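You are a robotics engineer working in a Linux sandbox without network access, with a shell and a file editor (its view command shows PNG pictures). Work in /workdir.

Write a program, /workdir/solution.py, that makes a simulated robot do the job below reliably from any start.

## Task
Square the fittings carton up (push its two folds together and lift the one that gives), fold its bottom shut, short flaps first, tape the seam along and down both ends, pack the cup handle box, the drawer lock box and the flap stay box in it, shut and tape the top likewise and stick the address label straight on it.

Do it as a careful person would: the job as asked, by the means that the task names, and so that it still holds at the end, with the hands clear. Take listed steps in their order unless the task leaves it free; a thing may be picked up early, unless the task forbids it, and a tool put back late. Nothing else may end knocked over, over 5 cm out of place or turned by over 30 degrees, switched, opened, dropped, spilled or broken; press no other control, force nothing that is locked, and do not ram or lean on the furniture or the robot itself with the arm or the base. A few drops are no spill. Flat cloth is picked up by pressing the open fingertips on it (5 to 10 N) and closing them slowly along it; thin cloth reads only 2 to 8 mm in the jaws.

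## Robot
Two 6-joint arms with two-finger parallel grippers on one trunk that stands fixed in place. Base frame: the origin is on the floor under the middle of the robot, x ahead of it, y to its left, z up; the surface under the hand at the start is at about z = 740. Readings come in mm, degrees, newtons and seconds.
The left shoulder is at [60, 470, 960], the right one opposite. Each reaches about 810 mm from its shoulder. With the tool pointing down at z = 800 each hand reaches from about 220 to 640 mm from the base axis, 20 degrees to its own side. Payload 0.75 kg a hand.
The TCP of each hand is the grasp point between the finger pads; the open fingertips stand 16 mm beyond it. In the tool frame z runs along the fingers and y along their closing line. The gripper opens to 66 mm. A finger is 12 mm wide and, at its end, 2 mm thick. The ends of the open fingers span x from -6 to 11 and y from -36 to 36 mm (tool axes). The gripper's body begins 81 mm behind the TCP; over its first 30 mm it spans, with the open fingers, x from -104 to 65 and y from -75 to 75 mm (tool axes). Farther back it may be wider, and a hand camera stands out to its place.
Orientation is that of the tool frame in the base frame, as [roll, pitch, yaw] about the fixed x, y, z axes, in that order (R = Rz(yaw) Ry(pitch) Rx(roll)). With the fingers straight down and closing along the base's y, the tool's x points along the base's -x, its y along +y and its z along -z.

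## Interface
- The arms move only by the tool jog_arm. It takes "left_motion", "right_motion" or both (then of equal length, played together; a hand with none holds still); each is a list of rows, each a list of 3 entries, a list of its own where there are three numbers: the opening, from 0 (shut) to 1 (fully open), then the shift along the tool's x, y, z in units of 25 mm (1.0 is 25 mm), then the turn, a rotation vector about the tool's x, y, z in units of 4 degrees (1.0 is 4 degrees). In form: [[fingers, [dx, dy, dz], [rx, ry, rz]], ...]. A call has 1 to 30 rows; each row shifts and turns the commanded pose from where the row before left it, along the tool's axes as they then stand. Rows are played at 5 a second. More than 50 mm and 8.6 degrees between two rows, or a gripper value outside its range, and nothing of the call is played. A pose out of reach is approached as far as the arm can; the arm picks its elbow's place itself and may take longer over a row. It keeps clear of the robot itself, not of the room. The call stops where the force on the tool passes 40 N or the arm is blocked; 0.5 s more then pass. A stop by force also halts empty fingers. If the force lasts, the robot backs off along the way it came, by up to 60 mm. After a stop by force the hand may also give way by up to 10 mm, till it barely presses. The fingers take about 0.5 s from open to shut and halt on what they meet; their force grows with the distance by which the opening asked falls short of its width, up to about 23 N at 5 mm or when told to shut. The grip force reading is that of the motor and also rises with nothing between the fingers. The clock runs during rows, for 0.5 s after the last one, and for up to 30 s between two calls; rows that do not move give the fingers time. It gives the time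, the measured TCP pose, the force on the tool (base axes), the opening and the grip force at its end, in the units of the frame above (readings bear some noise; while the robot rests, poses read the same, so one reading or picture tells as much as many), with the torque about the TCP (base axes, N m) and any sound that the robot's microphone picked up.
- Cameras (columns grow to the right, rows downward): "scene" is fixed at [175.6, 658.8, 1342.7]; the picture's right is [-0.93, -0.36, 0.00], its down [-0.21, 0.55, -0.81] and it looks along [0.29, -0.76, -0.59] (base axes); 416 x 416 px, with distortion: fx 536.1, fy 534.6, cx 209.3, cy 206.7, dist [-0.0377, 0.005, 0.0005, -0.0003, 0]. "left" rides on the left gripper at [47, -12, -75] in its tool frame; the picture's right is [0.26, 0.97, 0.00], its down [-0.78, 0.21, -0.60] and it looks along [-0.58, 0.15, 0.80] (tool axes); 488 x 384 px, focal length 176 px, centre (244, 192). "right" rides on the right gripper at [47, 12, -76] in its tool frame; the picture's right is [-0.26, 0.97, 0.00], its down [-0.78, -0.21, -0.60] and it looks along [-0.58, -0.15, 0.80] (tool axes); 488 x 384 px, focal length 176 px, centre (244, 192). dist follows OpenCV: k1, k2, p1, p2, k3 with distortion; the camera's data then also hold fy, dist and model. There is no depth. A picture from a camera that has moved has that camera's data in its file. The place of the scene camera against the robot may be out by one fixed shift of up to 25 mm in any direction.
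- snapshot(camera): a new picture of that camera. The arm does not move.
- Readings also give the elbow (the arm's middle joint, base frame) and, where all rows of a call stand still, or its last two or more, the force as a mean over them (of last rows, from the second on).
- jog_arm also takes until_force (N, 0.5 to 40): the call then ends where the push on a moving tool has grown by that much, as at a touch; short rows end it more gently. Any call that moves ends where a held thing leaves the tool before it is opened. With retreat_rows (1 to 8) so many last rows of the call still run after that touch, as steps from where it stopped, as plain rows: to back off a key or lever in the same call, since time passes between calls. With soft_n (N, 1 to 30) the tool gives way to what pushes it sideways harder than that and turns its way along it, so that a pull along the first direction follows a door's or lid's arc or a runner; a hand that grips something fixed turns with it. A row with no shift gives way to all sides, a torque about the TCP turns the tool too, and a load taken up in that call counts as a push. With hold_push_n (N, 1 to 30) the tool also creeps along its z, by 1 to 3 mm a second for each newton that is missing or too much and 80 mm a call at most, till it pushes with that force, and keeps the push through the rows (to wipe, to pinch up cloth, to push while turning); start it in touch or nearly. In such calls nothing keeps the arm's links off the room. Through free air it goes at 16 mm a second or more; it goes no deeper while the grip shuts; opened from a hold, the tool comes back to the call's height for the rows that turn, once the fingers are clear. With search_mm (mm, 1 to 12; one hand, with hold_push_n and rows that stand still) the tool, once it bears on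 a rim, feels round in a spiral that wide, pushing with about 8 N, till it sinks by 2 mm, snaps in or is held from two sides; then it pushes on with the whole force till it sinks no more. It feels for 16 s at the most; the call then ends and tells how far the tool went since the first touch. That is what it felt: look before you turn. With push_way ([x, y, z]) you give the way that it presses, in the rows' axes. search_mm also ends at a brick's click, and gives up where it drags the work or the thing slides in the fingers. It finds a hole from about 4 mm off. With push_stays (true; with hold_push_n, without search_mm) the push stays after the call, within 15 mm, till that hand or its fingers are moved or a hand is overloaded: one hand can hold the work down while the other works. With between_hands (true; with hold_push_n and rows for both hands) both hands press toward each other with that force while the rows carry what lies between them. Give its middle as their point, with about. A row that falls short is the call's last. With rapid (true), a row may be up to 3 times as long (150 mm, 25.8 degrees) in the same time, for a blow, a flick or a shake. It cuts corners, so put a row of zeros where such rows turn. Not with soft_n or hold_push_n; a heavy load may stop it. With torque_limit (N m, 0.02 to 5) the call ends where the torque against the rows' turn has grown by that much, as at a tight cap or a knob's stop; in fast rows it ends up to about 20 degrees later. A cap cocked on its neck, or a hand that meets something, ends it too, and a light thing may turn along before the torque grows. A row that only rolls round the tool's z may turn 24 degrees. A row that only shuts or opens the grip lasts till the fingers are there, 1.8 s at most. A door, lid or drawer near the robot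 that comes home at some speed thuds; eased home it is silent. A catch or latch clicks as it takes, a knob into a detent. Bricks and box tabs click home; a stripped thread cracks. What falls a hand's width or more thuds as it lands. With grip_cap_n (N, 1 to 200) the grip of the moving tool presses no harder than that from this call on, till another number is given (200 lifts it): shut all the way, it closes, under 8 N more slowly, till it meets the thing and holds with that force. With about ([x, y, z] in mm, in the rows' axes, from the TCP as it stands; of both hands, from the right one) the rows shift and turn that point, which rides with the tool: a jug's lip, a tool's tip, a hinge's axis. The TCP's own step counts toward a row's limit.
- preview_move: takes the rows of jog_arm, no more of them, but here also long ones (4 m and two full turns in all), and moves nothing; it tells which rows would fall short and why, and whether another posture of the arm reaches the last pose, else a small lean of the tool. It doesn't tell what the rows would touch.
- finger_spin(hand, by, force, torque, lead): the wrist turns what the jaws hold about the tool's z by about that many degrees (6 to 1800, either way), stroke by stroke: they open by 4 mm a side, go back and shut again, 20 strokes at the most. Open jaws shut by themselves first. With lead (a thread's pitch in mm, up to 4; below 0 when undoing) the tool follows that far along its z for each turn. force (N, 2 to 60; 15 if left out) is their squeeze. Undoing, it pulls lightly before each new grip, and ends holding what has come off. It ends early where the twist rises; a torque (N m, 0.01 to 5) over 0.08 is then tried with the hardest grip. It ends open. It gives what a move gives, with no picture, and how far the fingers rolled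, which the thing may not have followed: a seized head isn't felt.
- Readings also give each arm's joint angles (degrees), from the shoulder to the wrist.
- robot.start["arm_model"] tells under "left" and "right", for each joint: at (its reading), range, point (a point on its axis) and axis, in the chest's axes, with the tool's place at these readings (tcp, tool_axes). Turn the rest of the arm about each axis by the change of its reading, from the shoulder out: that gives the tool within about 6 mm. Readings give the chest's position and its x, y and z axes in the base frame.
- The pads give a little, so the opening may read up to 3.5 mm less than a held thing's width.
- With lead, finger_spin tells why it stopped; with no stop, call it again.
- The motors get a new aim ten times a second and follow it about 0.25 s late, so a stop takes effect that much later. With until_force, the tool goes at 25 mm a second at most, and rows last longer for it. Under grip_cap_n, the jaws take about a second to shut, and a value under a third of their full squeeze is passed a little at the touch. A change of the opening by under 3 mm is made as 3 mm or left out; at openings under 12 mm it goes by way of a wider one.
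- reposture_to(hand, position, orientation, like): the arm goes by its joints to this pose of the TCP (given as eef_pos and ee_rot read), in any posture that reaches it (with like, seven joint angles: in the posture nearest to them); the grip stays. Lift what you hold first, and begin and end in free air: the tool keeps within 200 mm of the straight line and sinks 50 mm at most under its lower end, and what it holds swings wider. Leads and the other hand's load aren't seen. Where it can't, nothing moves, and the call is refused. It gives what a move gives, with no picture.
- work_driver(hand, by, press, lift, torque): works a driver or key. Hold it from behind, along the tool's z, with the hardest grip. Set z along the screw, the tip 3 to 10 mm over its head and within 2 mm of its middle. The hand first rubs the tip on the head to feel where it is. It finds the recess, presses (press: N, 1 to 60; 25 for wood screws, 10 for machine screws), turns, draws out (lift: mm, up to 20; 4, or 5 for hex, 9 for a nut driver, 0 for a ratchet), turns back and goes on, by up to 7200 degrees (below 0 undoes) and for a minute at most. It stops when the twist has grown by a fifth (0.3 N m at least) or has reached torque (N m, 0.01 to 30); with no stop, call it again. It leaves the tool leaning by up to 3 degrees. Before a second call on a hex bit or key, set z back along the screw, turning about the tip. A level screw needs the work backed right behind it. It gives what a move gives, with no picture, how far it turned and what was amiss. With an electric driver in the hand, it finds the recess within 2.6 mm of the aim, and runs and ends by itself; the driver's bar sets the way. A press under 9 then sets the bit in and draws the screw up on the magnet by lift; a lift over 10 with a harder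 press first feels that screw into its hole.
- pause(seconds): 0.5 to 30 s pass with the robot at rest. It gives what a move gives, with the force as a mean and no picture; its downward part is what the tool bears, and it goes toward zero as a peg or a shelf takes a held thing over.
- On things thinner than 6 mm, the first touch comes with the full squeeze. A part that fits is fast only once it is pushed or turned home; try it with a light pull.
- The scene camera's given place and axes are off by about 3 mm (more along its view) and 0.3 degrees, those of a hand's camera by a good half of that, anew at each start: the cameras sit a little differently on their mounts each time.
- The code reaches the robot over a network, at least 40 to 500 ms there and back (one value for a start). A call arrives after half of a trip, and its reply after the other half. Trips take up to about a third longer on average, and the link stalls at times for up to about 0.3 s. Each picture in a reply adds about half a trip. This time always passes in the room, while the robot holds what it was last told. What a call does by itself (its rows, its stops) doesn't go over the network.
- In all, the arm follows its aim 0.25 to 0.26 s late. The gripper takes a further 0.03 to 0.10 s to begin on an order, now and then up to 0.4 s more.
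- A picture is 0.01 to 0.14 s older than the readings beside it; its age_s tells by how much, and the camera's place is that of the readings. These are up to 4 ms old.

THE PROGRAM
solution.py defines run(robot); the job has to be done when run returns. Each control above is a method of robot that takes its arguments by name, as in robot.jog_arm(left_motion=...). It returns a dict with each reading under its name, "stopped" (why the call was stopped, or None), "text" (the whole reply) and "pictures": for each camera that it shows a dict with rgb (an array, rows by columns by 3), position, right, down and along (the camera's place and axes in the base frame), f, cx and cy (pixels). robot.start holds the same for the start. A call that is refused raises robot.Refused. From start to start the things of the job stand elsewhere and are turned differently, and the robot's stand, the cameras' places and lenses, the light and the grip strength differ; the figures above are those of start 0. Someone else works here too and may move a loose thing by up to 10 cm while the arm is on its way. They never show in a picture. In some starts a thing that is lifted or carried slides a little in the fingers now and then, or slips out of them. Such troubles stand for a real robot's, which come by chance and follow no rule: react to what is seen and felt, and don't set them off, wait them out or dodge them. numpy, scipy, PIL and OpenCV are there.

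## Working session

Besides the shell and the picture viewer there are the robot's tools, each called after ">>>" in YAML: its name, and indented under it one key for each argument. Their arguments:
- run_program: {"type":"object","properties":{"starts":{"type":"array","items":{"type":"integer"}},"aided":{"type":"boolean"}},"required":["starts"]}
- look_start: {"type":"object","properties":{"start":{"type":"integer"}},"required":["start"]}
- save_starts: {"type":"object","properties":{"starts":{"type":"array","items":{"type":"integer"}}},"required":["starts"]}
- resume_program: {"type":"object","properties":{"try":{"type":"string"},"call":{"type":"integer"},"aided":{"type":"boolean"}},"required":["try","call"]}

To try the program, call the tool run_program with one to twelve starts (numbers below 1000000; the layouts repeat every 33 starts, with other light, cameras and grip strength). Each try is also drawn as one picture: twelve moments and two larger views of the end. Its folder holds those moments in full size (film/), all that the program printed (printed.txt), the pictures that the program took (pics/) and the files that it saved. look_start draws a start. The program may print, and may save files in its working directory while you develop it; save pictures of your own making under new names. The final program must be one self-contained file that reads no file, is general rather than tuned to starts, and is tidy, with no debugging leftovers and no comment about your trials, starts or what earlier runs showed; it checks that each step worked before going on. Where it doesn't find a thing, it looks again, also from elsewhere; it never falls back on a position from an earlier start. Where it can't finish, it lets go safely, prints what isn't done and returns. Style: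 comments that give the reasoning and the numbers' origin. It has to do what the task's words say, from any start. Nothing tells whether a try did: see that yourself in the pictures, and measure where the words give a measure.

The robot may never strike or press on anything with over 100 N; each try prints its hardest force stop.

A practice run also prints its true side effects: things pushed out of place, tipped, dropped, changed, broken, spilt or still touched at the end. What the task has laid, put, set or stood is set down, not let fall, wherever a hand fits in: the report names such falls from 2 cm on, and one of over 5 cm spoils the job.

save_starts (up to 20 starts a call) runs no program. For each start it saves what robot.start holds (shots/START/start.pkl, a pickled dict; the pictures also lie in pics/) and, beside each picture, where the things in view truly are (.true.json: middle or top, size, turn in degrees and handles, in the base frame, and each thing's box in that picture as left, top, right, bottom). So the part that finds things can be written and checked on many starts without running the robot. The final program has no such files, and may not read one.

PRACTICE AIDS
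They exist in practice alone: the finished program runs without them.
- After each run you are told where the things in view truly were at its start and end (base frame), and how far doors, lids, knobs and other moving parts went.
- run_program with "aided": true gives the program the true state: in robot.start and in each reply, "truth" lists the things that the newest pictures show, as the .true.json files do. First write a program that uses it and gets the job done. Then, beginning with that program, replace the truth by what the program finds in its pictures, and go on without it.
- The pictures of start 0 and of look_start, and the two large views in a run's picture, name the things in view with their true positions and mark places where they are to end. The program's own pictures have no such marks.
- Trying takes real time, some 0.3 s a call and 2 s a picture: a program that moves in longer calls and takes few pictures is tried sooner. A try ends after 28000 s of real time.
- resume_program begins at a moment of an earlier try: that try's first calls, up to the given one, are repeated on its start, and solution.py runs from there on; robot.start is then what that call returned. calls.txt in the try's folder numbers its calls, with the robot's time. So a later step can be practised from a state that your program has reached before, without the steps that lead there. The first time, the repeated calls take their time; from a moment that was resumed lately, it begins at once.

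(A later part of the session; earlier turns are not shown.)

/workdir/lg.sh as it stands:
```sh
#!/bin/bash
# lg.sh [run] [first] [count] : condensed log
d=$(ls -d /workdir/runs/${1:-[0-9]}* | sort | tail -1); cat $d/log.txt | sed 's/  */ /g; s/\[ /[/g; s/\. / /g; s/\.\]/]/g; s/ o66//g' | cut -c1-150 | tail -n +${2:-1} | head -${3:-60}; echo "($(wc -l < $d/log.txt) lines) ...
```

```bash
cd /workdir; cat src/1_motion.py
```

```text
from contextlib import suppress
from functools import cache, partial
from itertools import combinations, islice, product
from typing import NamedTuple

import cv2
import numpy as np
from scipy.optimize import minimize
from scipy.sparse import csr_matrix
from scipy.sparse.csgraph import connected_components
from scipy.spatial.transform import Rotation

X, Y, Z = np.eye(3)
TABLE = 740.0


class Hitch(Exception):
    """A step did not go as planned. The caller backs off, looks again and retries."""


class Failure(Exception):
    """Something has gone wrong that can't be made good."""


def demand(condition, trouble):
    if not condition:
        raise Hitch(trouble)


# ---------------------------------------------------------------- geometry

def sin(degrees):
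    return np.sin(np.radians(degrees))


def cos(degrees):
    return np.cos(np.radians(degrees))


def wrap(degrees, period=360.0):
    return (degrees + period / 2) % period - period / 2


def size(v):
    return float(np.linalg.norm(v))


def unit(v):
    return np.asarray(v, float) / size(v)


def point(xy, z):
    return np.array([xy[0], xy[1], z], float)


def heading(degrees):
    return np.array([cos(degrees), sin(degrees), 0.0])


def bearing(v):
    return float(np.degrees(np.arctan2(v[1], v[0])))


def turn(axis, degrees):
    x, y, z = unit(axis)
    K = np.array([[0, -z, y], [z, 0, -x], [-y, x, 0]])
    return np.eye(3) + sin(degrees) * K + (1 - cos(degrees)) * K @ K


def rotation(vector):
    return Rotation.from_rotvec(vector, degrees=True).as_matrix()


def rotation_vector(R):
    return Rotation.from_matrix(R).as_rotvec(degrees=True)


def frame(z, x):
    z = unit(z)
    x = unit(x - z * (x @ z))
    return np.column_stack([x, np.cross(z, x), z])


def lean(way, degrees, camera_up=False):
    """Fingers down, tipped towards the level direction `way`, the jaws closing across it."""
    up = way * cos(degrees) + Z * sin(degrees)
    return frame(way * sin(degrees) - Z * cos(degrees), up if camera_up else -up)


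def between(a, b, share):
    return a[0] + (b[0] - a[0]) * share, a[1] @ rotation(rotation_vector(a[1].T @ b[1]) * share)


def steps(a, b, mm, degrees):
    return int(np.ceil(max(size(b[0] - a[0]) / mm, size(rotation_vector(a[1].T @ b[1])) / degrees, 1)))


# ---------------------------------------------------------------- arms

TIPS = 16.0     # the fingertips stand this far beyond the TCP
JAWS = 66.0     # widest opening


class Aim(NamedTuple):
    """A waypoint: the place of the fingertips' middle, the tool's axes, the opening in mm
    (None: as it is), a force to put on the work, and where it acts, measured from the tips."""
    p: np.ndarray
    R: np.ndarray
    gap: float = None
    push: np.ndarray = np.zeros(3)
    at: np.ndarray = np.zeros(3)

    def moved(self, by):
        return self._replace(p=self.p + by)

    def opened(self, gap):
        return self._replace(gap=gap)


class Arm:
    """One arm: its links and ranges (those of the robot's arm_model), and what it was last told."""
    LOW = np.array([-175.0, -104, 26, -175, -105, -175])   # the elbow is kept 15 degrees off straight
    HIGH = np.array([175.0, 70, 178, 175, 126, 175])
    UPPER, FORE, HAND = np.array([60.0, 0, 300]), 300.0, 199.7 + TIPS
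    GIVE = np.array([0.6, 0.25, 0.27, 0.5, 0.4, 3.5])   # degrees per N m, measured by pressing

    def __init__(self, name):
        self.name = name
        self.side = 1 if name == "left" else -1
        self.shoulder = np.array([60.0, 470.0 * self.side, 960.0])
        self.offset = np.zeros(6)    # true joint angles less the readings
        self.mount = np.zeros(6)     # the camera's true seat against the given one: mm, degrees
        self.trim = np.zeros(6)      # the lag that the friction model leaves over
        self.drift = np.zeros(6)     # the way in which each joint last moved, -1 to 1
        self.cast = np.zeros(3)      # the camera's colour cast
        self.load = 0.0, np.zeros(3)   # the weight in the jaws, and its middle in the tool's axes
        self.aim = self.q = self.command = None

    def chain(self, q):
        """The tips' pose, with a point on each joint's axis and that axis."""
        s = -self.side
        R1 = turn(Z, s * q[0])
        R2 = R1 @ turn(Y, q[1])
        R3 = R2 @ turn(Y, q[2])
        R4 = R3 @ turn(Z, s * q[3])
        R = R4 @ turn(Y, q[4]) @ turn(Z, s * q[5])
        elbow = self.shoulder + R2 @ self.UPPER
        wrist = elbow + R3[:, 2] * self.FORE
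        points = np.array([self.shoulder, self.shoulder, elbow, elbow, wrist, wrist])
        axes = np.array([s * Z, R1[:, 1], R1[:, 1], s * R3[:, 2], R4[:, 1], s * R[:, 2]])
        return wrist + R[:, 2] * self.HAND, R, points, axes

    def solve(self, p, R):
        """The joint angles for a pose, with the wrist bent either way; none if out of reach."""
        s, w = -self.side, p - R[:, 2] * self.HAND - self.shoulder
        a, b, d = size(self.UPPER), self.FORE, size(w)
        if d > a + b - 3:
            return []
        kink = np.arctan2(self.UPPER[0], self.UPPER[2])
        q2 = np.arctan2(size(w[:2]), w[2]) - np.arccos((a * a + d * d - b * b) / (2 * a * d)) - kink
        q3 = np.pi - np.arccos((a * a + b * b - d * d) / (2 * a * b)) + kink
        M = (turn(Z, bearing(w)) @ turn(Y, np.degrees(q2 + q3))).T @ R
        return [np.degrees([s * np.arctan2(w[1], w[0]), q2, q3, s * np.arctan2(k * M[1, 2], k * M[0, 2]),
                            k * np.arccos(np.clip(M[2, 2], -1, 1)), s * np.arctan2(k * M[2, 1], -k * M[2, 0])])
                for k in (1, -1)]

    def room(self, q):
        """Degrees to the nearest joint end, or to the straight wrist, where the arm can't follow."""
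        return min((q - self.LOW).min(), (self.HIGH - q).min(), abs(q[4]) - 8)

    def follow(self, q, aims):
        """The least room on straight lines from the joint angles q through the aims."""
        least, last = self.room(q), self.chain(q)[:2]
        for aim in aims:
            n = steps(last, aim, 40, 8)
            if n > 21:   # half a turn might be made either way round
                return -np.inf
            for k in range(1, n + 1):
                options = self.solve(*between(last, aim, k / n))
                if not options or np.abs(options[int(q[4] < 0)] - q).max() > 70:
                    return -np.inf
                q = options[int(q[4] < 0)]
                least = min(least, self.room(q))
            last = aim
        return least

    def told(self, q, aim):
        """The pose to ask for so that the soft joints end at q, pushing as the aim says."""
        p, R, points, axes = self.chain(q)
        elbow, wrist = points[2], points[4]
        # Link masses in kg and the lags in degrees are fitted to readings of free moves:
        # each joint trails by its friction, the shoulder's growing with the weight that it bears.
        masses = ((0.8, 0.3 * self.shoulder + 0.7 * elbow), (0.75, (elbow + wrist) / 2), (1.05, wrist + R[:, 2] * 66))
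        weight = 9.81e-3 * sum(m * (c - self.shoulder) @ np.cross(axes[1], Z) for m, c in masses)
        lag = -self.drift * np.array([0.08, 0.065 * weight + 0.22, 0.45, 0.0, 0.2, 0.1])
        lag[1] += 0.065 * weight - 0.1
        for force, at in ((aim.push, aim.at), (Z * self.load[0], R @ self.load[1])):
            lag -= self.GIVE * np.sum(axes * np.cross((p + at - points) / 1000, force), axis=1)
        p, R = self.chain(q - self.offset - lag - self.trim)[:2]
        return p - R[:, 2] * TIPS, R


class Body:
    """Both arms, moved in the true base frame."""

    def __init__(self, robot):
        self.robot, self.reply, self.heard = robot, robot.start, ""
        self.left, self.right = self.arms = Arm("left"), Arm("right")
        self.take_stock()

    def joints(self, arm):
        return np.delete(self.reply[arm.name + "_joint angles"], 2)   # the third is a dummy

    def read(self, arm):
        return (np.array(self.reply[arm.name + "_eef_pos"]),
                Rotation.from_euler("xyz", self.reply[arm.name + "_ee_rot"], degrees=True).as_matrix())

    def gap(self, arm):
        return self.reply[arm.name + "_opening"]

    def force(self, arm):
        return np.array(self.reply[arm.name + "_wrist_force"])

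    def pose(self, arm):
        """Where the fingertips truly are."""
        p, R = self.read(arm)
        return corrected(arm, self.joints(arm), arm.offset, p + R[:, 2] * TIPS, R)

    def lag(self, arm):
        """How far the point at which the hand pushes is from where it should be."""
        p, R = self.pose(arm)
        return p + R @ arm.aim.R.T @ arm.aim.at - arm.aim.p - arm.aim.at

    def take_stock(self, *arms):
        """At the start and after a stop the commanded pose is the measured one."""
        for arm in arms or self.arms:
            arm.command = self.read(arm)
            self.reckon(arm)

    def reckon(self, arm):
        arm.q, arm.aim = self.joints(arm) + arm.offset, Aim(*self.pose(arm), arm.aim.gap if arm.aim else JAWS)

    def trim(self, *arms):
        """In free air, what a hand falls short by is added to its later commands."""
        for arm in arms or self.arms:
            arm.trim = np.clip(arm.trim + self.joints(arm) + arm.offset - arm.q, -2.5, 2.5)

    def call(self, name, **arguments):
        try:
            self.reply = getattr(self.robot, name)(**arguments)
        except self.robot.Refused as refusal:
            raise Hitch(f"{name} was refused: {refusal}") from None
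        self.heard += self.reply.get("heard", "")

    def move(self, plan, mm=35, degrees=7, rest=1, holding=None, **options):
        """Takes each arm of the plan through its aims on straight lines, the arms in step, at so
        many mm and degrees a row. `holding` is the width of a thing that must stay in the jaws."""
        plan = {arm: [aims] if isinstance(aims, Aim) else list(aims) for arm, aims in plan.items()}
        count = max(map(len, plan.values()))
        plan = {arm: aims + aims[-1:] * (count - len(aims)) for arm, aims in plan.items()}
        for _ in range(4):
            rows = self.lay_out(plan, mm, degrees, rest)
            leg = self.play(rows, options)
            demand(not holding or min(map(self.gap, plan)) > holding - 9, "the thing has left the fingers")
            if leg is None:
                return
            # Springy card or a box just let go counts as a held thing leaving: go on from there.
            plan = {arm: aims[leg:] for arm, aims in plan.items()}
        raise Hitch("the move keeps being stopped")

    def lay_out(self, plan, mm, degrees, rest):
        """Rows of (number of the leg, {arm: (aim, joint angles)})."""
        rows, last = [], {arm: (arm.aim, arm.q) for arm in plan}
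        for leg, ends in enumerate(zip(*plan.values())):
            begins = [last[arm][0] for arm in plan]
            n = max(steps(a, b, mm, degrees) for a, b in zip(begins, ends))
            for share in np.arange(1, n + 1) / n:
                for arm, a, b in zip(plan, begins, ends):
                    aim = Aim(*between(a, b, share), a.gap if b.gap is None else b.gap,
                              a.push + (b.push - a.push) * share, a.at + (b.at - a.at) * share)
                    options = arm.solve(aim.p, aim.R)
                    if not options:
                        raise Hitch(f"the {arm.name} hand can't reach {aim.p.round()}")
                    last[arm] = aim, min(options, key=lambda q: size(q - last[arm][1]))
                rows.append((leg, dict(last)))
        return rows + rows[-1:] * rest

    def play(self, rows, options):
        """Plays the rows; gives the leg at which a held thing left the tool, if one did."""
        while rows:
            arms, legs = list(rows[0][1]), []
            before = {arm: (arm.aim, arm.q, arm.command, arm.drift) for arm in arms}
            motions = {arm.name + "_motion": [] for arm in arms}
            while rows and len(legs) <= 27:
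                (leg, row), rows = rows[0], rows[1:]
                told = {}
                for arm, (aim, q) in row.items():
                    arm.drift = np.clip(arm.drift + (q - arm.q) / 0.4, -1, 1)
                    arm.aim, arm.q, told[arm] = aim, q, arm.told(q, aim)
                n = max(steps(arm.command, told[arm], 49, 8.4) for arm in arms)
                legs += [leg] * n
                for arm in arms:
                    for k in range(n, 0, -1):
                        (p0, R0), (p, R) = arm.command, between(arm.command, told[arm], 1 / k)
                        motions[arm.name + "_motion"].append([float(arm.aim.gap / JAWS), (R0.T @ (p - p0) / 25).tolist(),
                                                              (rotation_vector(R0.T @ R) / 4).tolist()])
                        arm.command = p, R
            try:
                self.call("jog_arm", **motions, **options)
            except Hitch:
                for arm, state in before.items():
                    arm.aim, arm.q, arm.command, arm.drift = state
                raise
            stopped = self.reply["stopped"]
            short = [text for key, text in self.reply.items() if "out of reach" in key]
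            if stopped:
                self.take_stock()
                if "held thing" not in stopped:
                    raise Hitch(stopped)
                return legs[int(stopped.split("row ")[1].split()[0].strip(":")) - 1]
            if short:
                self.take_stock(*arms)
                raise Hitch(short[0])
        return None

    def enter(self, plan, **options):
        """Brings each arm through free air to the first of its aims, with the wrist bent the way
        that leaves room for the others too. If no straight line leads there, it goes by its joints."""
        straight = {}
        for arm, aims in plan.items():
            aims = [aims] if isinstance(aims, Aim) else aims
            if arm.follow(arm.q, aims) > 3:
                if steps(arm.aim, aims[0], 0.1, 0.1) > 1 or aims[0].gap not in (None, arm.aim.gap):
                    straight[arm] = aims[0]
                continue
            postures = [(min(arm.follow(q, aims[1:]), 20) - size(q - arm.q) / 50, q) for q in arm.solve(*aims[0][:2])]
            room, q = max(postures, key=lambda posture: posture[0], default=(-np.inf, None))
            if room < -8:
                raise Hitch(f"the {arm.name} hand can't work at {aims[0].p.round()}")
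            arm.drift, arm.trim = np.clip((q - arm.q) / 0.4, -1, 1), np.zeros(6)
            aim = aims[0].opened(arm.aim.gap)
            p, R = arm.told(q, aim)
            self.call("reposture_to", hand=arm.name, position=p.tolist(), like=np.insert(q - arm.offset, 2, 0).tolist(),
                      orientation=Rotation.from_matrix(R).as_euler("xyz", degrees=True).tolist())
            if self.reply["stopped"]:
                self.take_stock()
                raise Hitch(self.reply["stopped"])
            arm.aim, arm.q, arm.command = aim, q, (p, R)
            if aims[0].gap not in (None, aim.gap):
                straight[arm] = aims[0]
        if straight:
            self.move(straight, **options)

    def picture(self, arm):
        return View(self.robot.snapshot(camera=arm.name)["pictures"][arm.name], arm, self)


def corrected(arm, readings, offset, p, R):
    """A pose that rides on the hand, moved from where the motors place it to where it is."""
    p0, R0 = arm.chain(readings)[:2]
    p1, R1 = arm.chain(readings + offset)[:2]
    return p1 + R1 @ R0.T @ (p - p0), R1 @ R0.T @ R
```

```bash
cd /workdir; for r in 133 134 135 136; do echo == $r; grep -n -B7 -A2 "STOP.*force" runs/081_start$r/log.txt | sed 's/  */ /g; s/\[ /[/g; s/\. / /g; s/\.\]/]/g; s/ o66//g' | cut -c1-160 | head -11; done
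```

```text
== 133
263-#275 t519 r [430 -179 1019] e[13 -25 2] F[1 1 -6] o22
264-#275 t519 r [430 -179 1019] e[13 -25 2] F[1 1 -6] o22
265-#276 t521 l [369 -72 1010] e[2 2 -2] F[0 -1 -2] o0
266-#277 t526 l [310 330 1000] e[-2 1 0] F[1 -2 0]
267-#278 t530 r [503 -253 1159] e[-1 -4 -1] F[-3 0 -6] o22
268- find_grasp [39.3 0 -23.6] [-0 -9.6 0 ] agree 0.97 handle [480 -275 1194] true [487.0, -273.0, 1189.0] 43.0 98
269-#281 t540 r [473 -634 956] e[0 -3 1] F[-4 1 -6] o22
270: STOP stopped in row 22 (right hand): the force on the tool passed its limit at 42 N (the readings are from after th
271-#282 t546 r [447 -650 759] e[0 0 0] F[0 -1 9] o22
272-== HITCH Hitch('stopped in row 22 (right hand): the force on the tool passed its limit at 42 N (the readings are from after the stop); the commanded pose is
--
== 134
235-#239 t425 r [189 64 993] e[1 0 -3] F[-4 4 -3] o23
236-#240 t428 r [248 3 1041] e[-12 12 6] F[-7 10 4] o23
237- heard snap
238-#241 t433 r [514 -272 1147] e[1 -3 1] F[-3 0 -7] o22
239-#242 t435 l [382 -6 1010] e[0 1 0] F[4 -3 -1] o0
240- find_grasp [40 0 -12.6] [0 -9.9 0 ] agree 0.95 handle [504 -284 1188] true [510.0, -283.0, 1191.0] 158.0 90
241-#245 t445 r [474 -630 961] e[1 -3 0] F[-4 1 -6] o22
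242: STOP stopped in row 22 (right hand): the force on the tool passed its limit at 40 N (the readings are from after th
243-#246 t450 r [434 -637 756] e[0 0 0] F[0 0 6] o22
244-== HITCH Hitch('stopped in row 22 (right hand): the force on the tool passed its limit at 40 N (the readings are from after the stop); the commanded pose is
== 135
245-#249 t405 r [179 66 1004] e[-1 -1 -8] F[-5 8 -3] o23
246-#250 t408 r [238 4 1052] e[-9 8 8] F[-6 10 4] o23
247- heard snap
248-#251 t413 r [503 -273 1158] e[2 -4 2] F[-3 0 -6] o22
249-#252 t415 l [374 -7 1010] e[1 2 -1] F[2 -3 -1] o0
250- find_grasp [33.4 0 -15.6] [-0 -10.1 -0 ] agree 0.93 handle [488 -290 1191] true [488.0, -287.0, 1198.0] 86.0 92
251-#255 t424 r [490 -631 966] e[1 -3 2] F[-4 1 -5] o22
252: STOP stopped in row 22 (right hand): the force on the tool passed its limit at 40 N (the readings are from after th
253-#256 t429 r [451 -642 757] e[0 0 0] F[0 0 5] o22
254-== HITCH Hitch('stopped in row 22 (right hand): the force on the tool passed its limit at 40 N (the readings are from after the stop); the commanded pose is
== 136
295-#292 t529 r [478 -215 1057] e[-4 1 -2] F[4 1 -2] o22
296- find_grasp [-0.7 0 -9.1] [0 -17.3 -0 ] agree 0.91 handle [471 -219 1052] true [461.0, -227.0, 1049.0] 54.0 103
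297-#294 t530 l [286 -55 1010] e[-3 0 0] F[1 -1 -1]
298-#295 t533 l [310 330 1000] e[0 0 2] F[3 0 0]
299-#296 t536 r [495 -245 1207] e[2 2 1] F[-4 -1 -8] o22
300- find_grasp [-0.7 0 -9.1] [0 -15.7 -0 ] agree 0.92 handle [490 -250 1207] true [479.0, -259.0, 1205.0] -155.0 86
301-#299 t545 r [508 -626 998] e[0 -2 0] F[-4 2 -5] o22
302: STOP stopped in row 23 (right hand): the force on the tool passed its limit at 51 N (the readings are from after th
303-#300 t551 r [448 -652 774] e[0 0 0] F[0 0 0] o22
304-== HITCH Hitch('stopped in row 23 (right hand): the force on the tool passed its limit at 51 N (the readings are from after the stop); the commanded pose is
```

```bash
cd /workdir; cat src/3_things.py
```

```text
# ---------------------------------------------------------------- the things and their shapes

CORNERS = np.array(list(product((-0.5, 0.5), repeat=3)))
RING = np.array([(cos(a), sin(a), z) for a in range(0, 360, 15) for z in (-0.5, 0.5)])
BOXES = {"red": (90, 45, 35), "blue": (85, 52, 40), "green": (100, 55, 42)}   # in the order of packing
BOX_NAMES = {"blue": "drawer lock box", "red": "flap stay box", "green": "cup handle box"}


def placed(parts, p, R):
    return [p + corners @ R.T for corners in parts]


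class Block(NamedTuple):
    """A cuboid that stands on the table, its length along the yaw."""
    x: float
    y: float
    yaw: float
    length: float
    width: float
    height: float

    def at(self, along=0.0, across=0.0, z=TABLE):
        return point(self, z) + heading(self.yaw) * along + heading(self.yaw + 90) * across

    def corners(self):
        return self.at(z=TABLE + self.height / 2) + CORNERS * self[3:] @ turn(Z, self.yaw).T

    def rim(self):
        """Points round its foot."""
        return np.array([self.at(a * self.length, b * self.width) for side in (-0.5, 0.5)
                         for share in np.linspace(-0.5, 0.5, 9) for a, b in ((side, share), (share, side))])

    def distance(self, points):
        beyond = np.abs((points - self.at(z=TABLE + self.height / 2)) @ turn(Z, self.yaw)) - np.divide(self[3:], 2)
        return float(np.linalg.norm(np.maximum(beyond, 0), axis=-1).min())


# Points on the outside of a hand, from the fingertips: a finger's wedge, with the jaws shut, and the rest.
FINGER = np.array([(x * (8 + 0.35 * back), 3 + 0.4 * back, -back) for back in range(0, 73, 8) for x in (-1, 0, 1)])
HAND = np.array([*product((0, 43), range(-75, 76, 25), [-97]),                 # the fingers' rail
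                 *product([65], (-25, 25), [-97]),                             # the camera
                 *product([-104], (-22, 22), (-116, -156)),                    # the housing opposite it
                 *product((-30, 30), (-30, 30), (-140, -180, -220, -245))])    # the wrist


def hand(aims):
    return np.concatenate([aim.p + points @ aim.R.T for aim in aims
                           for finger in [FINGER + Y * aim.gap / 2] for points in (finger, finger * (1, -1, 1), HAND)])


# The carton's walls are 220 and 150 long and 101 high; the flaps are 76 deep and the board 3 thick.
LONG, SHORT, FLAP = 220.0, 150.0, 76.0
HINGE_LONG, HINGE_SHORT = 50.5, 47.0   # from the walls' middle
STRAIGHT, SHUT = (0, 0, 0), (90, 90, 90)


def carton_parts(shear, upper, lower):
    """Walls and flaps round the z axis, the long walls along x. Shear is the angle at the first fold:
    0 flat, 90 square. upper and lower tell how far the short flaps and each long one are folded."""
    slant = SHORT * heading(180 - shear)
    folds = np.array([X * LONG, X * LONG + slant, slant, 0 * X]) - (X * LONG + slant) / 2
    parts = [folds]   # what is seen through the tube takes on its colour, so it counts as closed
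    for k in range(4):
        a, b = folds[k], folds[(k + 1) % 4]
        along = unit(b - a)
        out, hinge = np.array([along[1], -along[0], 0]), HINGE_LONG if k % 2 else HINGE_SHORT
        middle, length = (a + b) / 2 + 1.5 * out, size(b - a)
        parts.append(middle + CORNERS @ [along * (length + 3), out * 3, Z * 2 * hinge])
        for up, angles in ((Z, upper), (-Z, lower)):
            angle = angles[(0, 1, 0, 2)[k]]
            way, face = up * cos(angle) - out * sin(angle), out * cos(angle) + up * sin(angle)
            parts.append(middle + up * hinge + way * FLAP / 2 + CORNERS @ [along * (length - 4), face * 3, way * FLAP])
    return parts


class Carton(NamedTuple):
    """The carton, with its long walls along the yaw. It stands with one end up, or it lies on a long
    wall: then `upper` is the end that points away from the robot when the yaw is 90."""
    x: float
    y: float
    yaw: float
    shear: float = 90.0
    short: float = 0.0        # how far the upper flaps are folded
    long_left: float = 0.0
    long_right: float = 0.0
    lying: float = 0.0
    lower_shut: float = 0.0

    @property
    def u(self):
        return heading(self.yaw)

    @property
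    def n(self):
        return heading(self.yaw - 90)

    @property
    def middle(self):
        """The middle of the walls."""
        if self.lying:
            return point(self, TABLE + 3.5 + SHORT / 2 * sin(self.shear))
        return point(self, TABLE + (52.5 if self.lower_shut else 126.0))

    @property
    def top(self):
        """The middle of the upper end, once that is shut."""
        return self.middle + Z * (HINGE_LONG + 3.5)

    def block(self):
        """What it takes up of the room, flaps and all."""
        corners = (np.concatenate(self.parts()) - point(self, TABLE)) @ turn(Z, self.yaw)
        return Block(*self[:3], *2 * np.abs(corners[:, :2]).max(0), corners[:, 2].max())

    def parts(self):
        R = np.column_stack([self.u, Z, self.n]) if self.lying else turn(Z, self.yaw)
        return placed(carton_parts(self.shear, self[4:7], SHUT if self.lower_shut else STRAIGHT), self.middle, R)

    def put(self, xy, yaw):
        return self._replace(x=xy[0], y=xy[1], yaw=yaw)

    def towards(self, goal, share):
        x, y, yaw = np.add(self[:3], np.subtract(goal[:3], self[:3]) * share)
        return self.put((x, y), yaw)


# The tape gun in its own axes: from the handle's middle, x to the head, y to the side of the roll.
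GUN = [CORNERS * (124, 20, 30) + (5, 0, 0), RING * (52, 52, 48) + (133, 26.5, 0)]
ROLLER = np.array([236.0, -32.5, 0])


class Gun(NamedTuple):
    """The tape gun on the table; `side` is 1 with the roll on its left, -1 when it is turned over."""
    x: float
    y: float
    yaw: float
    side: float = 1.0

    def pose(self):
        return point(self, TABLE + 29), turn(Z, self.yaw) @ np.diag([1, self.side, self.side])

    def blocks(self):
        p, R = self.pose()
        return [Block(*(p + R @ middle)[:2], self.yaw, *sides) for middle, sides in (((3, 0, 0), (130, 20, 45)), ((160, 18, 0), (180, 130, 58)))]


def feeder_shape(numbers):
    """The dark feeder, 118 by 120 and 73 high, hidden in part by the label that sticks out at its front."""
    feeder = Block(*numbers, 116, 118, 73)
    return [feeder.corners()], [feeder.at(-26, 0, 815.5) + CORNERS * (114, 76, 0) @ turn(Z, feeder.yaw).T]


# ---------------------------------------------------------------- finding them

def find_table(views):
    """The table's near edge (x) and left edge (y): beyond them it is dark or coloured.
    What lies in the robot's shadow or out of sight isn't counted on."""
    grid, votes = level_grid((130, 560), (-450, 600), TABLE), -0.1
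    for view in views:
        pale = np.where(view.saturation > 0.22, -1, np.clip((view.light - 0.52) / 0.1, -1, 1))
        votes += view.sample(np.where(view.evidence("card", *BOXES) > 0, 0.1, pale), grid)
    votes = np.clip(votes, -1, 1)
    near = np.cumsum(votes[:140].sum(0)).argmin()
    left = np.cumsum(votes[:, near:].sum(1)).argmax()
    return grid[left, near, :2]


def find_feeder(views, xs, ys):
    match = Match(views, [view.darkness() for view in views], feeder_shape)
    numbers = max((match.best([(*xy, yaw) for yaw in range(-45, 46, 15)], (10, 10, 8), 2)
                   for xy in match.spots(45, 110, 4, xs, ys)), key=match.agreement)
    demand(match.agreement(numbers) > 0.5, "the label feeder isn't to be seen")
    return Block(*numbers, 118, 120, 75)


def find_box(views, colour, behind, near=None, floor=TABLE):
    """A box on any of its faces, hidden in part by the things that it may be behind; close to `near`, if that is given."""
    length, width, height = BOXES[colour]
    match = Match(views, [view.evidence(colour, filled=True, behind=behind) for view in views],
                  lambda box: ([Block(*box).corners() + Z * (floor - TABLE)],))
    if near:
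        found = [match.refine(near, (6, 6, 6, 0, 0, 0))]
    else:
        faces = ((length, width, height), (length, height, width), (width, height, length))
        found = [match.best([(*xy, yaw, *face) for yaw in range(0, 180, 30)], (8, 8, 15, 0, 0, 0), 2)
                 for xy in match.spots(floor - TABLE + 20, 60) for face in faces]
    box = max(found, key=match.agreement)
    demand(match.agreement(box) > 0.6, f"the {BOX_NAMES[colour]} isn't to be seen")
    return Block(*box)


def find_gun(views, near=None):
    match = Match(views, [view.evidence("red", "tape") for view in views], lambda gun: (placed(GUN, *Gun(*gun).pose()),))
    if near:
        gun = match.refine(near, (6, 6, 3, 0))
    else:   # the roll is what shows most
        gun = match.best([(*(xy - heading(yaw)[:2] * 125), yaw, side) for xy in match.spots(30, 100)
                          for yaw in range(0, 360, 20) for side in (1, -1)], (15, 15, 8, 0), 6)
    demand(match.agreement(gun) > 0.7, "the tape gun isn't to be seen")
    return Gun(gun[0], gun[1], wrap(gun[2]), gun[3])


def find_grasp(view, tips, axes, grasp):
    """Where the fingertips are on the gun that they hold. It may have slid between them, and turned."""
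    def slipped(numbers):
        return grasp[0] + (numbers[0], 0, numbers[1]), turn(Y, numbers[2]) @ grasp[1]

    def shape(numbers):
        p, R = slipped(numbers)
        return (placed(GUN, tips - axes @ R.T @ p, axes @ R.T),)

    match = Match([view], [view.evidence("red", "tape")], shape)
    numbers = match.best([(along, 0, by) for along in range(-90, 11, 10) for by in (-15, 0, 15)], (5, 4, 4))
    demand(match.agreement(numbers) > 0.8, "the tape gun isn't to be seen in the jaws")
    return slipped(numbers)


def find_carton(views, *expected, behind=()):
    """The carton in one of the expected states, near its expected place or else anywhere."""
    match = Match(views, [view.evidence("card", behind=behind) for view in views], lambda carton: (Carton(*carton).parts(),))

    def spread(carton):   # only long flaps that have been creased and aren't taped can stand at any angle
        loose = 8 * (10 < carton.long_left < 80)
        return 8, 8, 4, 0 if carton.lower_shut or carton.long_left > 80 else 4, 0, loose, loose, 0, 0

    # From its ends, a lying tube that leans one way looks much like one that leans the other.
    expected += tuple(carton._replace(shear=60) for carton in expected if carton.lying and carton.shear > 70 and not carton.lower_shut)
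    found = [match.refine(carton, spread(carton)) for carton in expected]
    if max(map(match.agreement, found)) < 0.9:
        found += [match.best([carton.put(xy, carton.yaw + by) for xy in match.spots(40, 200, 2) for by in range(-90, 90, 20)],
                             np.multiply(spread(carton), 2)) for carton in expected]
    carton = max(found, key=match.agreement)
    demand(match.agreement(carton) > 0.8, "the carton isn't to be seen as it should be")
    return Carton(*carton)


def find_flat_carton(views):
    """The flat carton, its yaw towards the fold that has the short wall on top. The outline is the same
    either way round; the slots between the flaps, 150 from that fold, tell which."""
    carton = find_carton(views, Carton(400, -250, 90, shear=3, lying=1))

    def slots(side):
        grid = np.array([[point(carton, 751) + carton.u * side * along + carton.n * across for along in range(25, 46)]
                         for across in (*range(-120, -60, 4), *range(60, 120, 4))])
        lights = [view.sample(view.light, grid) for view in views]
        return np.mean([1 - row.min() / np.median(row) for light in lights for row in light if row.min() > 0])

    return carton if slots(1) > slots(-1) else carton._replace(yaw=carton.yaw + 180)


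def tape_seen(views, carton):
    """The taped shares of the seam and of the upper 30 mm of both end walls. Tape has a deeper colour
    than the card beside it, or else it shines."""
    def share(line, views):
        grid = line + np.array([-8, 8, -45, 45])[:, None, None] * carton.n
        looks = [(view.sample(view.saturation, grid), view.sample(view.light, grid)) for view in views]
        return np.any([(deep[:2] > deep[2:].max(0) + 0.1) | (light[:2] > 1.15 * light[2:].max(0)) & (light[2:].min(0) > 0)
                       for deep, light in looks], 0).all(0).mean()

    legs = [share(carton.top + 113 * side * carton.u - np.outer(range(10, 31, 2), Z),
                  [view for view in views if (view.p - carton.top) @ carton.u * side > 113]) for side in (-1, 1)]
    return share(carton.top + np.outer(range(-100, 101, 4), carton.u), views), *legs


def label_on_feeder(view, feeder):
    """Whether the feeder's top is white in the middle and dark at the sides."""
    middle, sides = (view.sample(view.light, np.array([[feeder.at(along, across, 814) for across in rows] for along in range(-50, 20, 5)]))
                     for rows in (range(-25, 26, 5), (-50, 50)))
    return np.mean(middle > 0.6) > 0.5 and np.mean(sides < 0.5) > 0.6


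def label_skew(views, carton):
    """The angle between the carton and the label, 114 by 76: the patch on its top that isn't card."""
    def patch(along, across, skew, sides=(114, 76, 0)):
        return [carton.top + along * carton.u + across * carton.n + CORNERS * sides @ turn(Z, carton.yaw + skew).T]

    match = Match(views, [-view.evidence("card") * view.outline(patch(0, 0, 0, (LONG, SHORT, 0))) for view in views],
                  lambda numbers: (patch(*numbers),))
    numbers = match.best([(0, across, skew) for across in (0, 35) for skew in (-20, 0, 20)], (8, 8, 5))
    demand(match.agreement(numbers) > 0.7, "the label isn't on the carton")
    return numbers[2]


def still_there(views, carton, behind=()):
    match = Match(views, [view.evidence("card", behind=behind) for view in views], lambda carton: (Carton(*carton).parts(),))
    seen = match.refine(carton, (6, 6, 3, 0, 0, 0, 0, 0, 0), 1)
    return match.agreement(seen) > 0.85 and size((seen - carton)[:3] * (1, 1, 2)) < 12
```

```bash
cd /workdir; n=$(grep -n "CP 219" runs/081_start133/log.txt | head -1 | cut -d: -f1); ./lg.sh 081_start133 $n 75
```

```text
== CP 219 t391
#220 t394 l [270 -32 1073] e[-4 -1 1] F[0 -1 -2] | r [437 -204 1073] e[0 1 0] F[-5 -2 -2]
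 find_carton [346.1 -122.8 134.7 93.3 88 49.1 50.1 0 0 ] agree 0.97 in[349 -122 911] -45 backB=49 backW=92 frontB=47 leftB=88 leftW=88 rightB=88 right
== STEP tape
#223 t400 l [310 330 1000] e[-2 -2 0] F[2 -1 0] | r [310 -450 1000] e[-1 3 0] F[2 2 0]
#224 t403 r [492 -628 970] e[1 2 -1] F[-3 2 -2]
 find_gun [405.5 -651.3 14.7 1 ] agree 0.93 true [409.0, -650.0, 769.0] 15.0 0
#227 t408 r [445 -641 786] e[-3 3 -5] F[0 -1 1]
#228 t409 r [445 -641 786] e[-3 3 -5] F[1 0 1]
#229 t411 r [445 -641 751] e[0 -1 1] F[-1 1 2]
#230 t413 r [445 -641 751] e[1 -1 1] F[-2 1 3] o22
#231 t418 r [498 -627 928] e[-2 1 -5] F[-4 2 -4] o22
#233 t426 r [467 -432 994] e[-3 0 -1] F[-3 0 -5] o22
#234 t430 l [290 -66 985] e[-4 -1 1] F[-2 4 -1]
#235 t432 r [501 -255 1056] e[-3 -1 -1] F[-5 0 -6] o22
#236 t434 r [477 -231 1056] e[-4 2 -3] F[4 1 -3] o22
 find_grasp [46.6 0 -20.1] [0 -0.2 0 ] agree 0.97 handle [462 -244 1099] true [467.0, -243.0, 1092.0] 74.0 91
#238 t435 r [480 -229 1051] e[0 -1 2] F[0 1 -2] o22
#239 t436 r [480 -229 1051] e[0 -1 1] F[1 0 -3] o22
 still_there 1.0 agree 0.95 [2.5 0.6 2.3]
#241 t440 l [290 -66 930] e[-2 2 -3] F[-3 4 21] o64
#242 t442 r [468 -217 1051] e[-6 2 -3] F[6 -1 -2] o22
#243 t444 r [464 -213 1051] e[-4 1 -3] F[7 -1 -2] o23
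#244 t445 r [461 -210 1051] e[-3 1 -3] F[7 -2 -4] o23
#245 t446 r [459 -208 1051] e[-1 -1 -3] F[7 -2 -4] o23
 heard rip
#246 t448 r [459 -208 1101] e[-3 0 -3] F[5 -3 -7] o23
 heard rip
#247 t450 r [457 -207 1101] e[-2 -2 -2] F[6 -3 -5] o23
#248 t453 r [452 -201 1121] e[4 -18 -10] F[3 -1 -2] o23
#249 t455 r [452 -201 1111] e[4 -19 -10] F[3 -1 -3] o23
#250 t456 r [452 -201 1101] e[3 -19 -11] F[3 0 -2] o23
#251 t458 r [452 -201 1090] e[3 -19 -10] F[3 -1 -3] o23
#252 t460 r [452 -201 1080] e[4 -19 -8] F[1 -2 -2] o22
 heard rip
#253 t462 r [397 -146 1080] e[43 -59 -13] F[12 -6 -1] o26
#254 t464 r [397 -146 1067] e[45 -54 -6] F[11 -5 2] o26
#255 t465 r [397 -146 1061] e[45 -51 -2] F[10 -6 4] o26
#256 t466 r [397 -146 1058] e[44 -51 -3] F[9 -8 4] o27
#257 t468 r [397 -146 1055] e[44 -51 -4] F[9 -7 4] o27
#258 t474 l [369 -72 945] e[6 3 1] F[-3 4 2] o0
#259 t475 l [369 -72 924] e[1 -1 4] F[0 -1 19] o0
 heard snap
#260 t480 r [208 45 1001] e[4 -5 14] F[0 -3 7] o34
#261 t482 r [208 45 1015] e[5 -6 7] F[1 1 2] o32
#262 t483 r [208 45 1022] e[5 -5 5] F[0 0 2] o30
#263 t485 r [208 45 1027] e[4 -5 4] F[1 -1 3] o29
#264 t486 r [208 45 1031] e[3 -5 2] F[1 0 2] o28
#265 t490 r [177 77 1011] e[23 -22 21] F[-1 3 4] o28
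#266 t493 r [199 54 1011] e[24 -24 23] F[-1 6 2] o27
#267 t495 r [223 30 1011] e[24 -25 23] F[-1 5 3] o27
#268 t498 r [247 6 1011] e[28 -31 21] F[2 3 1] o26
#269 t501 r [277 -24 1011] e[19 -27 12] F[0 3 -1] o23
#270 t504 r [277 -24 972] e[38 -34 43] F[2 -1 12] o24
#271 t508 r [312 -60 972] e[18 -18 26] F[0 5 6] o23
#272 t510 r [330 -78 972] e[17 -29 13] F[2 3 0] o23
#273 t513 r [353 -101 972] e[10 -28 4] F[2 3 -4] o22
#274 t515 r [372 -120 972] e[9 -26 1] F[1 4 -5] o22
#275 t519 r [430 -179 1019] e[13 -25 2] F[1 1 -6] o22
#275 t519 r [430 -179 1019] e[13 -25 2] F[1 1 -6] o22
#276 t521 l [369 -72 1010] e[2 2 -2] F[0 -1 -2] o0
#277 t526 l [310 330 1000] e[-2 1 0] F[1 -2 0]
#278 t530 r [503 -253 1159] e[-1 -4 -1] F[-3 0 -6] o22
 find_grasp [39.3 0 -23.6] [-0 -9.6 0 ] agree 0.97 handle [480 -275 1194] true [487.0, -273.0, 1189.0] 43.0 98
#281 t540 r [473 -634 956] e[0 -3 1] F[-4 1 -6] o22
 STOP stopped in row 22 (right hand): the force on the tool passed its limit at 42 N (the readings are from after th
#282 t546 r [447 -650 759] e[0 0 0] F[0 -1 9] o22
== HITCH Hitch('stopped in row 22 (right hand): the force on the tool passed its limit at 42 N (the readings are from after the stop); the commanded p
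#283 t547 l [307 332 1000] e[-1 2 5] F[2 -1 1]
#284 t550 l [307 332 1065] e[0 2 7] F[0 0 -1]
#285 t551 l [310 330 1000] e[1 2 4] F[0 0 1]
#286 t553 r [447 -650 759] e[2 -1 2] F[-1 1 0] o47
#287 t555 r [408 -659 803] e[4 -3 7] F[3 -2 -2] o47
#288 t557 r [408 -659 1010] e[0 1 8] F[0 0 -3] o47
#290 t561 r [310 -450 1000] e[-2 0 -3] F[1 0 -1]
(548 lines)
```

```bash
cd /workdir; cat src/4_job.py
```

```text
# ---------------------------------------------------------------- the job

# Survey poses: the tips' place, the way and angle of the lean, and a roll about the fingers. Between
# them every joint turns widely, and both cameras see the leaflet, the boxes and the carton.
SURVEY = {"left": [((300, 230, 980), 0, -12, 0), ((400, 330, 970), -75, 40, 0), ((450, 150, 940), -100, 25, -30),
                   ((350, 30, 950), -10, 35, 0), ((300, 120, 1000), 30, 20, 20), ((430, 200, 1010), -30, -5, 0)],
          "right": [((300, -300, 980), 0, -12, 0), ((420, -470, 970), 60, 35, 0), ((470, -300, 950), 100, 25, 30),
                    ((340, -240, 950), 15, 35, 0), ((300, -400, 1000), -25, 15, -20), ((430, -480, 1010), 20, -5, 0)]}
REST = {"left": (310, 330, 1000.0), "right": (310, -450, 1000.0)}
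DEPTH, OFF_MIDDLE = 25.0, 12.0   # the fingertips on a box: below its top, and from its middle when it is packed
PLATE = Block(60, 0, 0, 240, 1300, 150)   # the arms' base plate, with the 20 mm that the robot keeps from it


def gaze(target, way, tilt, far):
    """The fingers point at the target: the camera sees best along them."""
    R = lean(heading(way), tilt)
    return Aim(target - R @ (20, 0, far), R, JAWS)


def reachable(arm, aims, room=5):
    aims = [aims] if isinstance(aims, Aim) else aims
    return any(arm.follow(q, aims[1:]) > room for q in arm.solve(*aims[0][:2]))


class Hands:
    """Ways of moving and looking that all the steps share."""

    def __init__(self, robot):
        self.body = Body(robot)
        self.left, self.right = self.arms = self.body.arms
        self.move = self.body.move

    def both(self, pose, *stations):
        """The plan that takes each arm through pose(arm, *station) for each station."""
        return {arm: [pose(arm, *station) for station in stations] for arm in self.arms}

    def approach(self, plan, **options):
        """Through free air to the plan's first aims, and on through the rest, ready for exact work."""
        self.body.enter(plan)
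        if any(len(aims) > 1 for aims in plan.values()):
            self.move(plan, **options)
        self.body.trim(*plan)

    def settle(self, arm):
        """In free air: friction leaves a hand up to 5 mm off its aim, which is asked for again till it is there."""
        for _ in range(3):
            if size(self.body.lag(arm)) > 1.5:
                self.body.trim(arm)
                self.move({arm: arm.aim})

    def bear(self, plan, force):
        """From 9 mm above its aim each hand sinks till it presses with this force; gives how far above the aim
        that is. Fingertips that can't slide are stiff, 4 N for each mm, so no picture is exact enough for it."""
        free, heights = {arm: self.body.force(arm)[2] for arm in plan}, dict.fromkeys(plan, 9.0)
        for _ in range(14):
            self.move({arm: aim.moved(Z * heights[arm]) for arm, aim in plan.items()}, 8)
            missing = {arm: force - self.body.force(arm)[2] + free[arm] for arm in plan}
            if max(missing.values()) < 0:
                return heights
            for arm in plan:
                heights[arm] -= np.clip(missing[arm] / 3, 1.5, 4) * (missing[arm] >= 0)
        raise Hitch("there is nothing under the fingertips")

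    def look(self, plan):
        self.body.enter(plan)
        return self.pictures(*plan)

    def vantage(self, arm, target, way, tilt, far=210):
        """The pose for a look at the target that comes nearest to this way and tilt."""
        for back, (swing, by) in product((0, 80, 160), sorted(product(range(-60, 61, 15), range(-20, 51, 10)), key=size)):
            aim = gaze(target, way + swing, tilt + by, far + back)
            if reachable(arm, aim, 10):
                return aim
        raise Hitch(f"the {arm.name} hand can't get a look at {target.round()}")

    def pictures(self, *arms):
        return [self.body.picture(arm) for arm in arms]

    def grip(self, arm, gap=0):
        self.move({arm: arm.aim.opened(gap)}, rest=3)

    def rest(self, *arms):
        """Up, and out of the way of the other arm."""
        for arm in arms:
            self.rise(arm)
        self.body.enter({arm: Aim(np.array(REST[arm.name]), lean(X, 0), JAWS) for arm in arms})

    def rise(self, arm, z=1010):
        """Straight up, as far as the reach allows."""
        for top in np.arange(z, arm.aim.p[2], -30):
            if arm.follow(arm.q, [arm.aim.moved(Z * (top - arm.aim.p[2]))]) > 0:
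                return self.move({arm: Aim(point(arm.aim.p, top), arm.aim.R)})

    def withdraw(self):
        """After a hitch: lets go, and backs out along the fingers."""
        self.body.take_stock()
        for arm in self.arms:
            arm.load = 0.0, np.zeros(3)
            for way_out in (lambda: self.grip(arm, min(JAWS, self.body.gap(arm) + 25)),
                            lambda: self.move({arm: arm.aim.moved(Z * 15 - arm.aim.R[:, 2] * 50)}, mm=12),
                            lambda: self.rest(arm)):
                with suppress(Hitch):
                    way_out()

    def attempt(self, step, *arguments, tries=4):
        """Every step begins by looking, so after a hitch it can simply be begun again."""
        for tries_left in range(tries - 1, -1, -1):
            try:
                return step(*arguments)
            except Hitch as hitch:
                print(f"{step.__name__.replace('_', ' ')}: {hitch}")
                self.withdraw()
                if not tries_left:
                    raise


class Bench(Hands):
    """What is known of the things on the table, and the handling of the small boxes."""

    kerb = 165   # boxes to the left of this leave the hands all the room that they can use; it gives way on a narrow table

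    def survey(self):
        views = self.pictures(*self.arms)
        for poses in zip(SURVEY["left"], SURVEY["right"]):
            views += self.look({arm: Aim(np.array(p, float), lean(heading(way), tilt) @ turn(Z, roll))
                                for arm, (p, way, tilt, roll) in zip(self.arms, poses)})
        demand(calibrate(self.arms, views) > 40, "too little is to be seen to check the arms by")
        for arm in self.arms:
            self.body.reckon(arm)
        self.near_edge, self.left_edge = find_table(views)
        self.feeder = find_feeder(views[::2], (self.near_edge + 120, 780), (-100, self.left_edge - 40))
        self.screen = np.concatenate(feeder_shape(self.feeder[:3]))
        self.boxes = {colour: find_box(views[2::2], colour, self.screen) for colour in BOXES}
        self.gun = self.gun_home = find_gun(views[1::2])
        self.carton = find_flat_carton(views[1::2])

    def sweep(self, arm):
        """Views of this arm's side of the table, for a thing that isn't where it was."""
        self.rest(*self.arms)
        return [view for p, way, tilt, roll in SURVEY[arm.name]
                for view in self.look({arm: Aim(np.array(p, float) + Z * 60, lean(heading(way), tilt) @ turn(Z, roll))})]

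    def obstacles(self, *but):
        label = Block(*self.feeder.at(-70)[:2], self.feeder.yaw, 28, 76, 76)
        return [self.feeder, label, *self.gun.blocks()] + [box for colour, box in self.boxes.items() if colour not in but]

    def clear(self, aims, *but):
        points = hand(aims)
        return all(thing.distance(points) > 4 for thing in [PLATE, *self.obstacles(*but)])

    def drag(self, routes, force=7):
        """Presses the shut fingertips on a thing's top and draws it along the routes."""
        self.approach({arm: [aims[0].moved(Z * 90), aims[0].moved(Z * 25)] for arm, aims in routes.items()})
        heights = self.bear({arm: aims[0] for arm, aims in routes.items()}, 4)
        self.move({arm: [aim._replace(push=force * (0.4 * unit(aims[-1].p - aims[0].p + 1e-3) - Z)).moved(Z * heights[arm]) for aim in aims]
                   for arm, aims in routes.items()}, 14, 5)
        self.move({arm: [Aim(arm.aim.p + Z * up, arm.aim.R) for up in (8, 90)] for arm in routes}, 20)

    def pressing(self, arm, places, top, but=None, tilts=(15, 0, -20, 30, 45, 55)):
        """Aims for dragging through these places, leaning no more than need be; None if there are none."""
        for tilt, swing in product(tilts, (0, 25, -25, 50, -50)):
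            aims = [Aim(point(xy, top), lean(heading(bearing(point(xy, 0) - arm.shoulder) + swing), tilt), 0) for xy in places]
            if reachable(arm, [aims[0].moved(Z * 90), *aims, aims[-1].moved(Z * 90)]) and self.clear(aims, but):
                return aims
        return None

    # ---- boxes

    def grip_on(self, box, way, offset, tilt=0, slack=20):
        """Jaws across the box, `offset` from its middle along `way`."""
        way = heading(box.yaw + way)
        return Aim(point(box.at() + way * offset, TABLE + box.height - DEPTH), lean(way, tilt), min(JAWS, box.width + slack))

    def can_grip(self, aim, *gone):
        return self.clear([aim], *gone) and reachable(self.left, [aim.moved(Z * 120), aim])

    def grips(self, colour, box):
        return ((way, offset, tilt, slack) for slack, tilt, offset, way in product((20, 9), (0, 20, 35), (0, 20, -20), (0, 180))
                if self.can_grip(self.grip_on(box, way, offset, tilt, slack), colour))

    def packing_grips(self, colour, box, margin=0):
        """The ways in which it can be gripped for packing, when the carton stands by and the boxes before it are gone."""
        gone = list(BOXES)[:list(BOXES).index(colour) + 1]
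        carton = self.carton if self.carton.lower_shut else Carton(max(305, self.near_edge + 90), 10, 90, lower_shut=1)
        return [way for way in (0, 180) if self.can_grip(aim := self.grip_on(box, way, OFF_MIDDLE, 0, 20 + 2 * margin), *gone)
                and carton.block().distance(hand([aim])) > 4 + margin]

    def locate(self, colour):
        """Looks at a box from above its last place, and for it if it isn't there."""
        box = self.boxes[colour]
        views = self.look({self.left: self.vantage(self.left, box.at(), bearing(box.at() - self.left.shoulder), 10, 190)})
        try:
            self.boxes[colour] = find_box(views, colour, self.screen)
        except Hitch:
            self.boxes[colour] = find_box(self.sweep(self.left), colour, self.screen)

    def take(self, colour, *grip):
        """Grips a box, after a last look from just above it."""
        arm, box = self.left, self.boxes[colour]
        self.rise(arm, 880)
        self.approach({arm: [self.grip_on(box, *grip).moved(Z * up) for up in (120, 70)]})
        seen = self.boxes[colour] = find_box(self.pictures(arm), colour, self.screen, box)
        demand(size(np.subtract(seen, box)[:3]) < 15, f"the {BOX_NAMES[colour]} has been moved")
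        aim = self.grip_on(seen, *grip)
        self.approach({arm: aim.moved(Z * 32)}, mm=15)
        self.move({arm: aim}, mm=10)
        self.grip(arm)
        demand(abs(self.body.gap(arm) - box.width + 2) < 5, f"the {BOX_NAMES[colour]} isn't in the jaws")

    def parking(self, colour):
        """Places on the left of the table, clear of the hands' work on the carton. The nearest come first,
        but a row that is filled from the near edge on leaves the most room for the others."""
        box = self.boxes[colour]
        spots = [box._replace(x=x, y=y, yaw=yaw) for x in np.arange(260, 640, 15) for y in np.arange(155, 420, 15) for yaw in (0, 45, 90, 135)]
        spots.sort(key=lambda spot: size(np.subtract(spot, box)[:2]) + spot.x + abs(spot.yaw - 90) / 2)
        for self.kerb in range(self.kerb, 119, -15):
            if found := list(islice((spot for spot in spots if self.parked(colour, spot, 6)), 12)):
                return found
        return []

    def parked(self, colour, box, margin=0):
        """It lies beyond the kerb, can be gripped when its turn comes, and leaves room to grip those before it."""
        rim, before = box.rim(), [self.boxes[other] for other in list(self.boxes)[:list(self.boxes).index(colour)]]
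        return (rim[:, 1].min() > self.kerb + margin and box.y < self.left_edge - 25 - margin and box.x > self.near_edge + 25 + margin
                and all(thing.distance(rim) > 15 + 2 * margin for thing in self.obstacles(colour))
                and self.packing_grips(colour, box, margin)
                and all(box.distance(hand([self.grip_on(other, way, OFF_MIDDLE)])) > 4 + margin
                        for other in before if other.y > self.kerb for way in (0, 180)))

    def park(self, colour):
        """Sets a box aside. One that the fingers can't get round is first drawn out by its top."""
        self.locate(colour)
        for _ in range(5):
            box = self.boxes[colour]
            if self.parked(colour, box):
                return
            grips = list(self.grips(colour, box))
            for spot, grip, by in ((spot, grip, by) for spot in self.parking(colour) for grip in grips for by in (0, 180)):
                spot = spot._replace(yaw=spot.yaw + by)
                start, end = self.grip_on(box, *grip), self.grip_on(spot, *grip)
                passed = [thing.height for thing in self.obstacles(colour)
                          if thing.distance(np.linspace(box.at(), spot.at(), 12)) < 70]
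                route = [aim.moved(Z * up).opened(0) for aim, up in zip((start, start, end, end), (0, *[max(passed, default=12) + 15] * 2, 12))]
                passing = [Aim(*between(*route[1:3], share), box.width) for share in np.linspace(0, 1, 7)]
                if self.can_grip(end, colour) and self.clear(passing, colour) and reachable(self.left, [start.moved(Z * 120), *route]):
                    self.take(colour, *grip)
                    self.boxes[colour] = box._replace(x=(box.x + spot.x) / 2, y=(box.y + spot.y) / 2)
                    self.move({self.left: route[1:]}, mm=25, holding=box.width)
                    self.move({self.left: end.opened(0)}, mm=5, rest=0)
                    self.grip(self.left, end.gap)
                    self.move({self.left: end.moved(Z * 90)}, mm=20)
                    self.boxes[colour] = spot
                    self.boxes[colour] = find_box(self.pictures(self.left), colour, self.screen, spot)
                    break
            else:
                self.draw_out(colour)
        demand(self.parked(colour, self.boxes[colour]), f"the {BOX_NAMES[colour]} is still in the way")

    def draw_out(self, colour):
        """Either hand draws it to the nearest place where the left one can grip it, if need be pushing the carton."""
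        box = self.boxes[colour]
        for avoided, far, way, arm in product(([self.carton.block()], []), (40, 80, 120, 160), range(0, 360, 20), self.arms):
            places = np.linspace(box.at(), box.at() + far * heading(way), 5)
            goal, swept = box._replace(x=places[-1, 0], y=places[-1, 1]), np.concatenate([box.rim() + place - box.at() for place in places[1:]])
            if (goal.x > self.near_edge + 20 and goal.y < self.left_edge - 30
                    and all(thing.distance(swept) > 3 for thing in self.obstacles(colour) + avoided)
                    and len(list(islice(self.grips(colour, goal), 4))) == 4
                    and (aims := self.pressing(arm, places - 8 * heading(way), TABLE + box.height, colour))):
                self.rest(*self.arms)
                self.drag({arm: aims}, 3)
                self.boxes[colour] = goal
                self.rest(self.right)
                return self.locate(colour)
        raise Hitch(f"the {BOX_NAMES[colour]} can't be got at")

    def clear_the_way(self):
        for colour in sorted(self.boxes, key=lambda colour: size(self.boxes[colour].at() - (250, 300, TABLE))):
            if not self.parked(colour, self.boxes[colour]):
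                self.attempt(self.park, colour)
```

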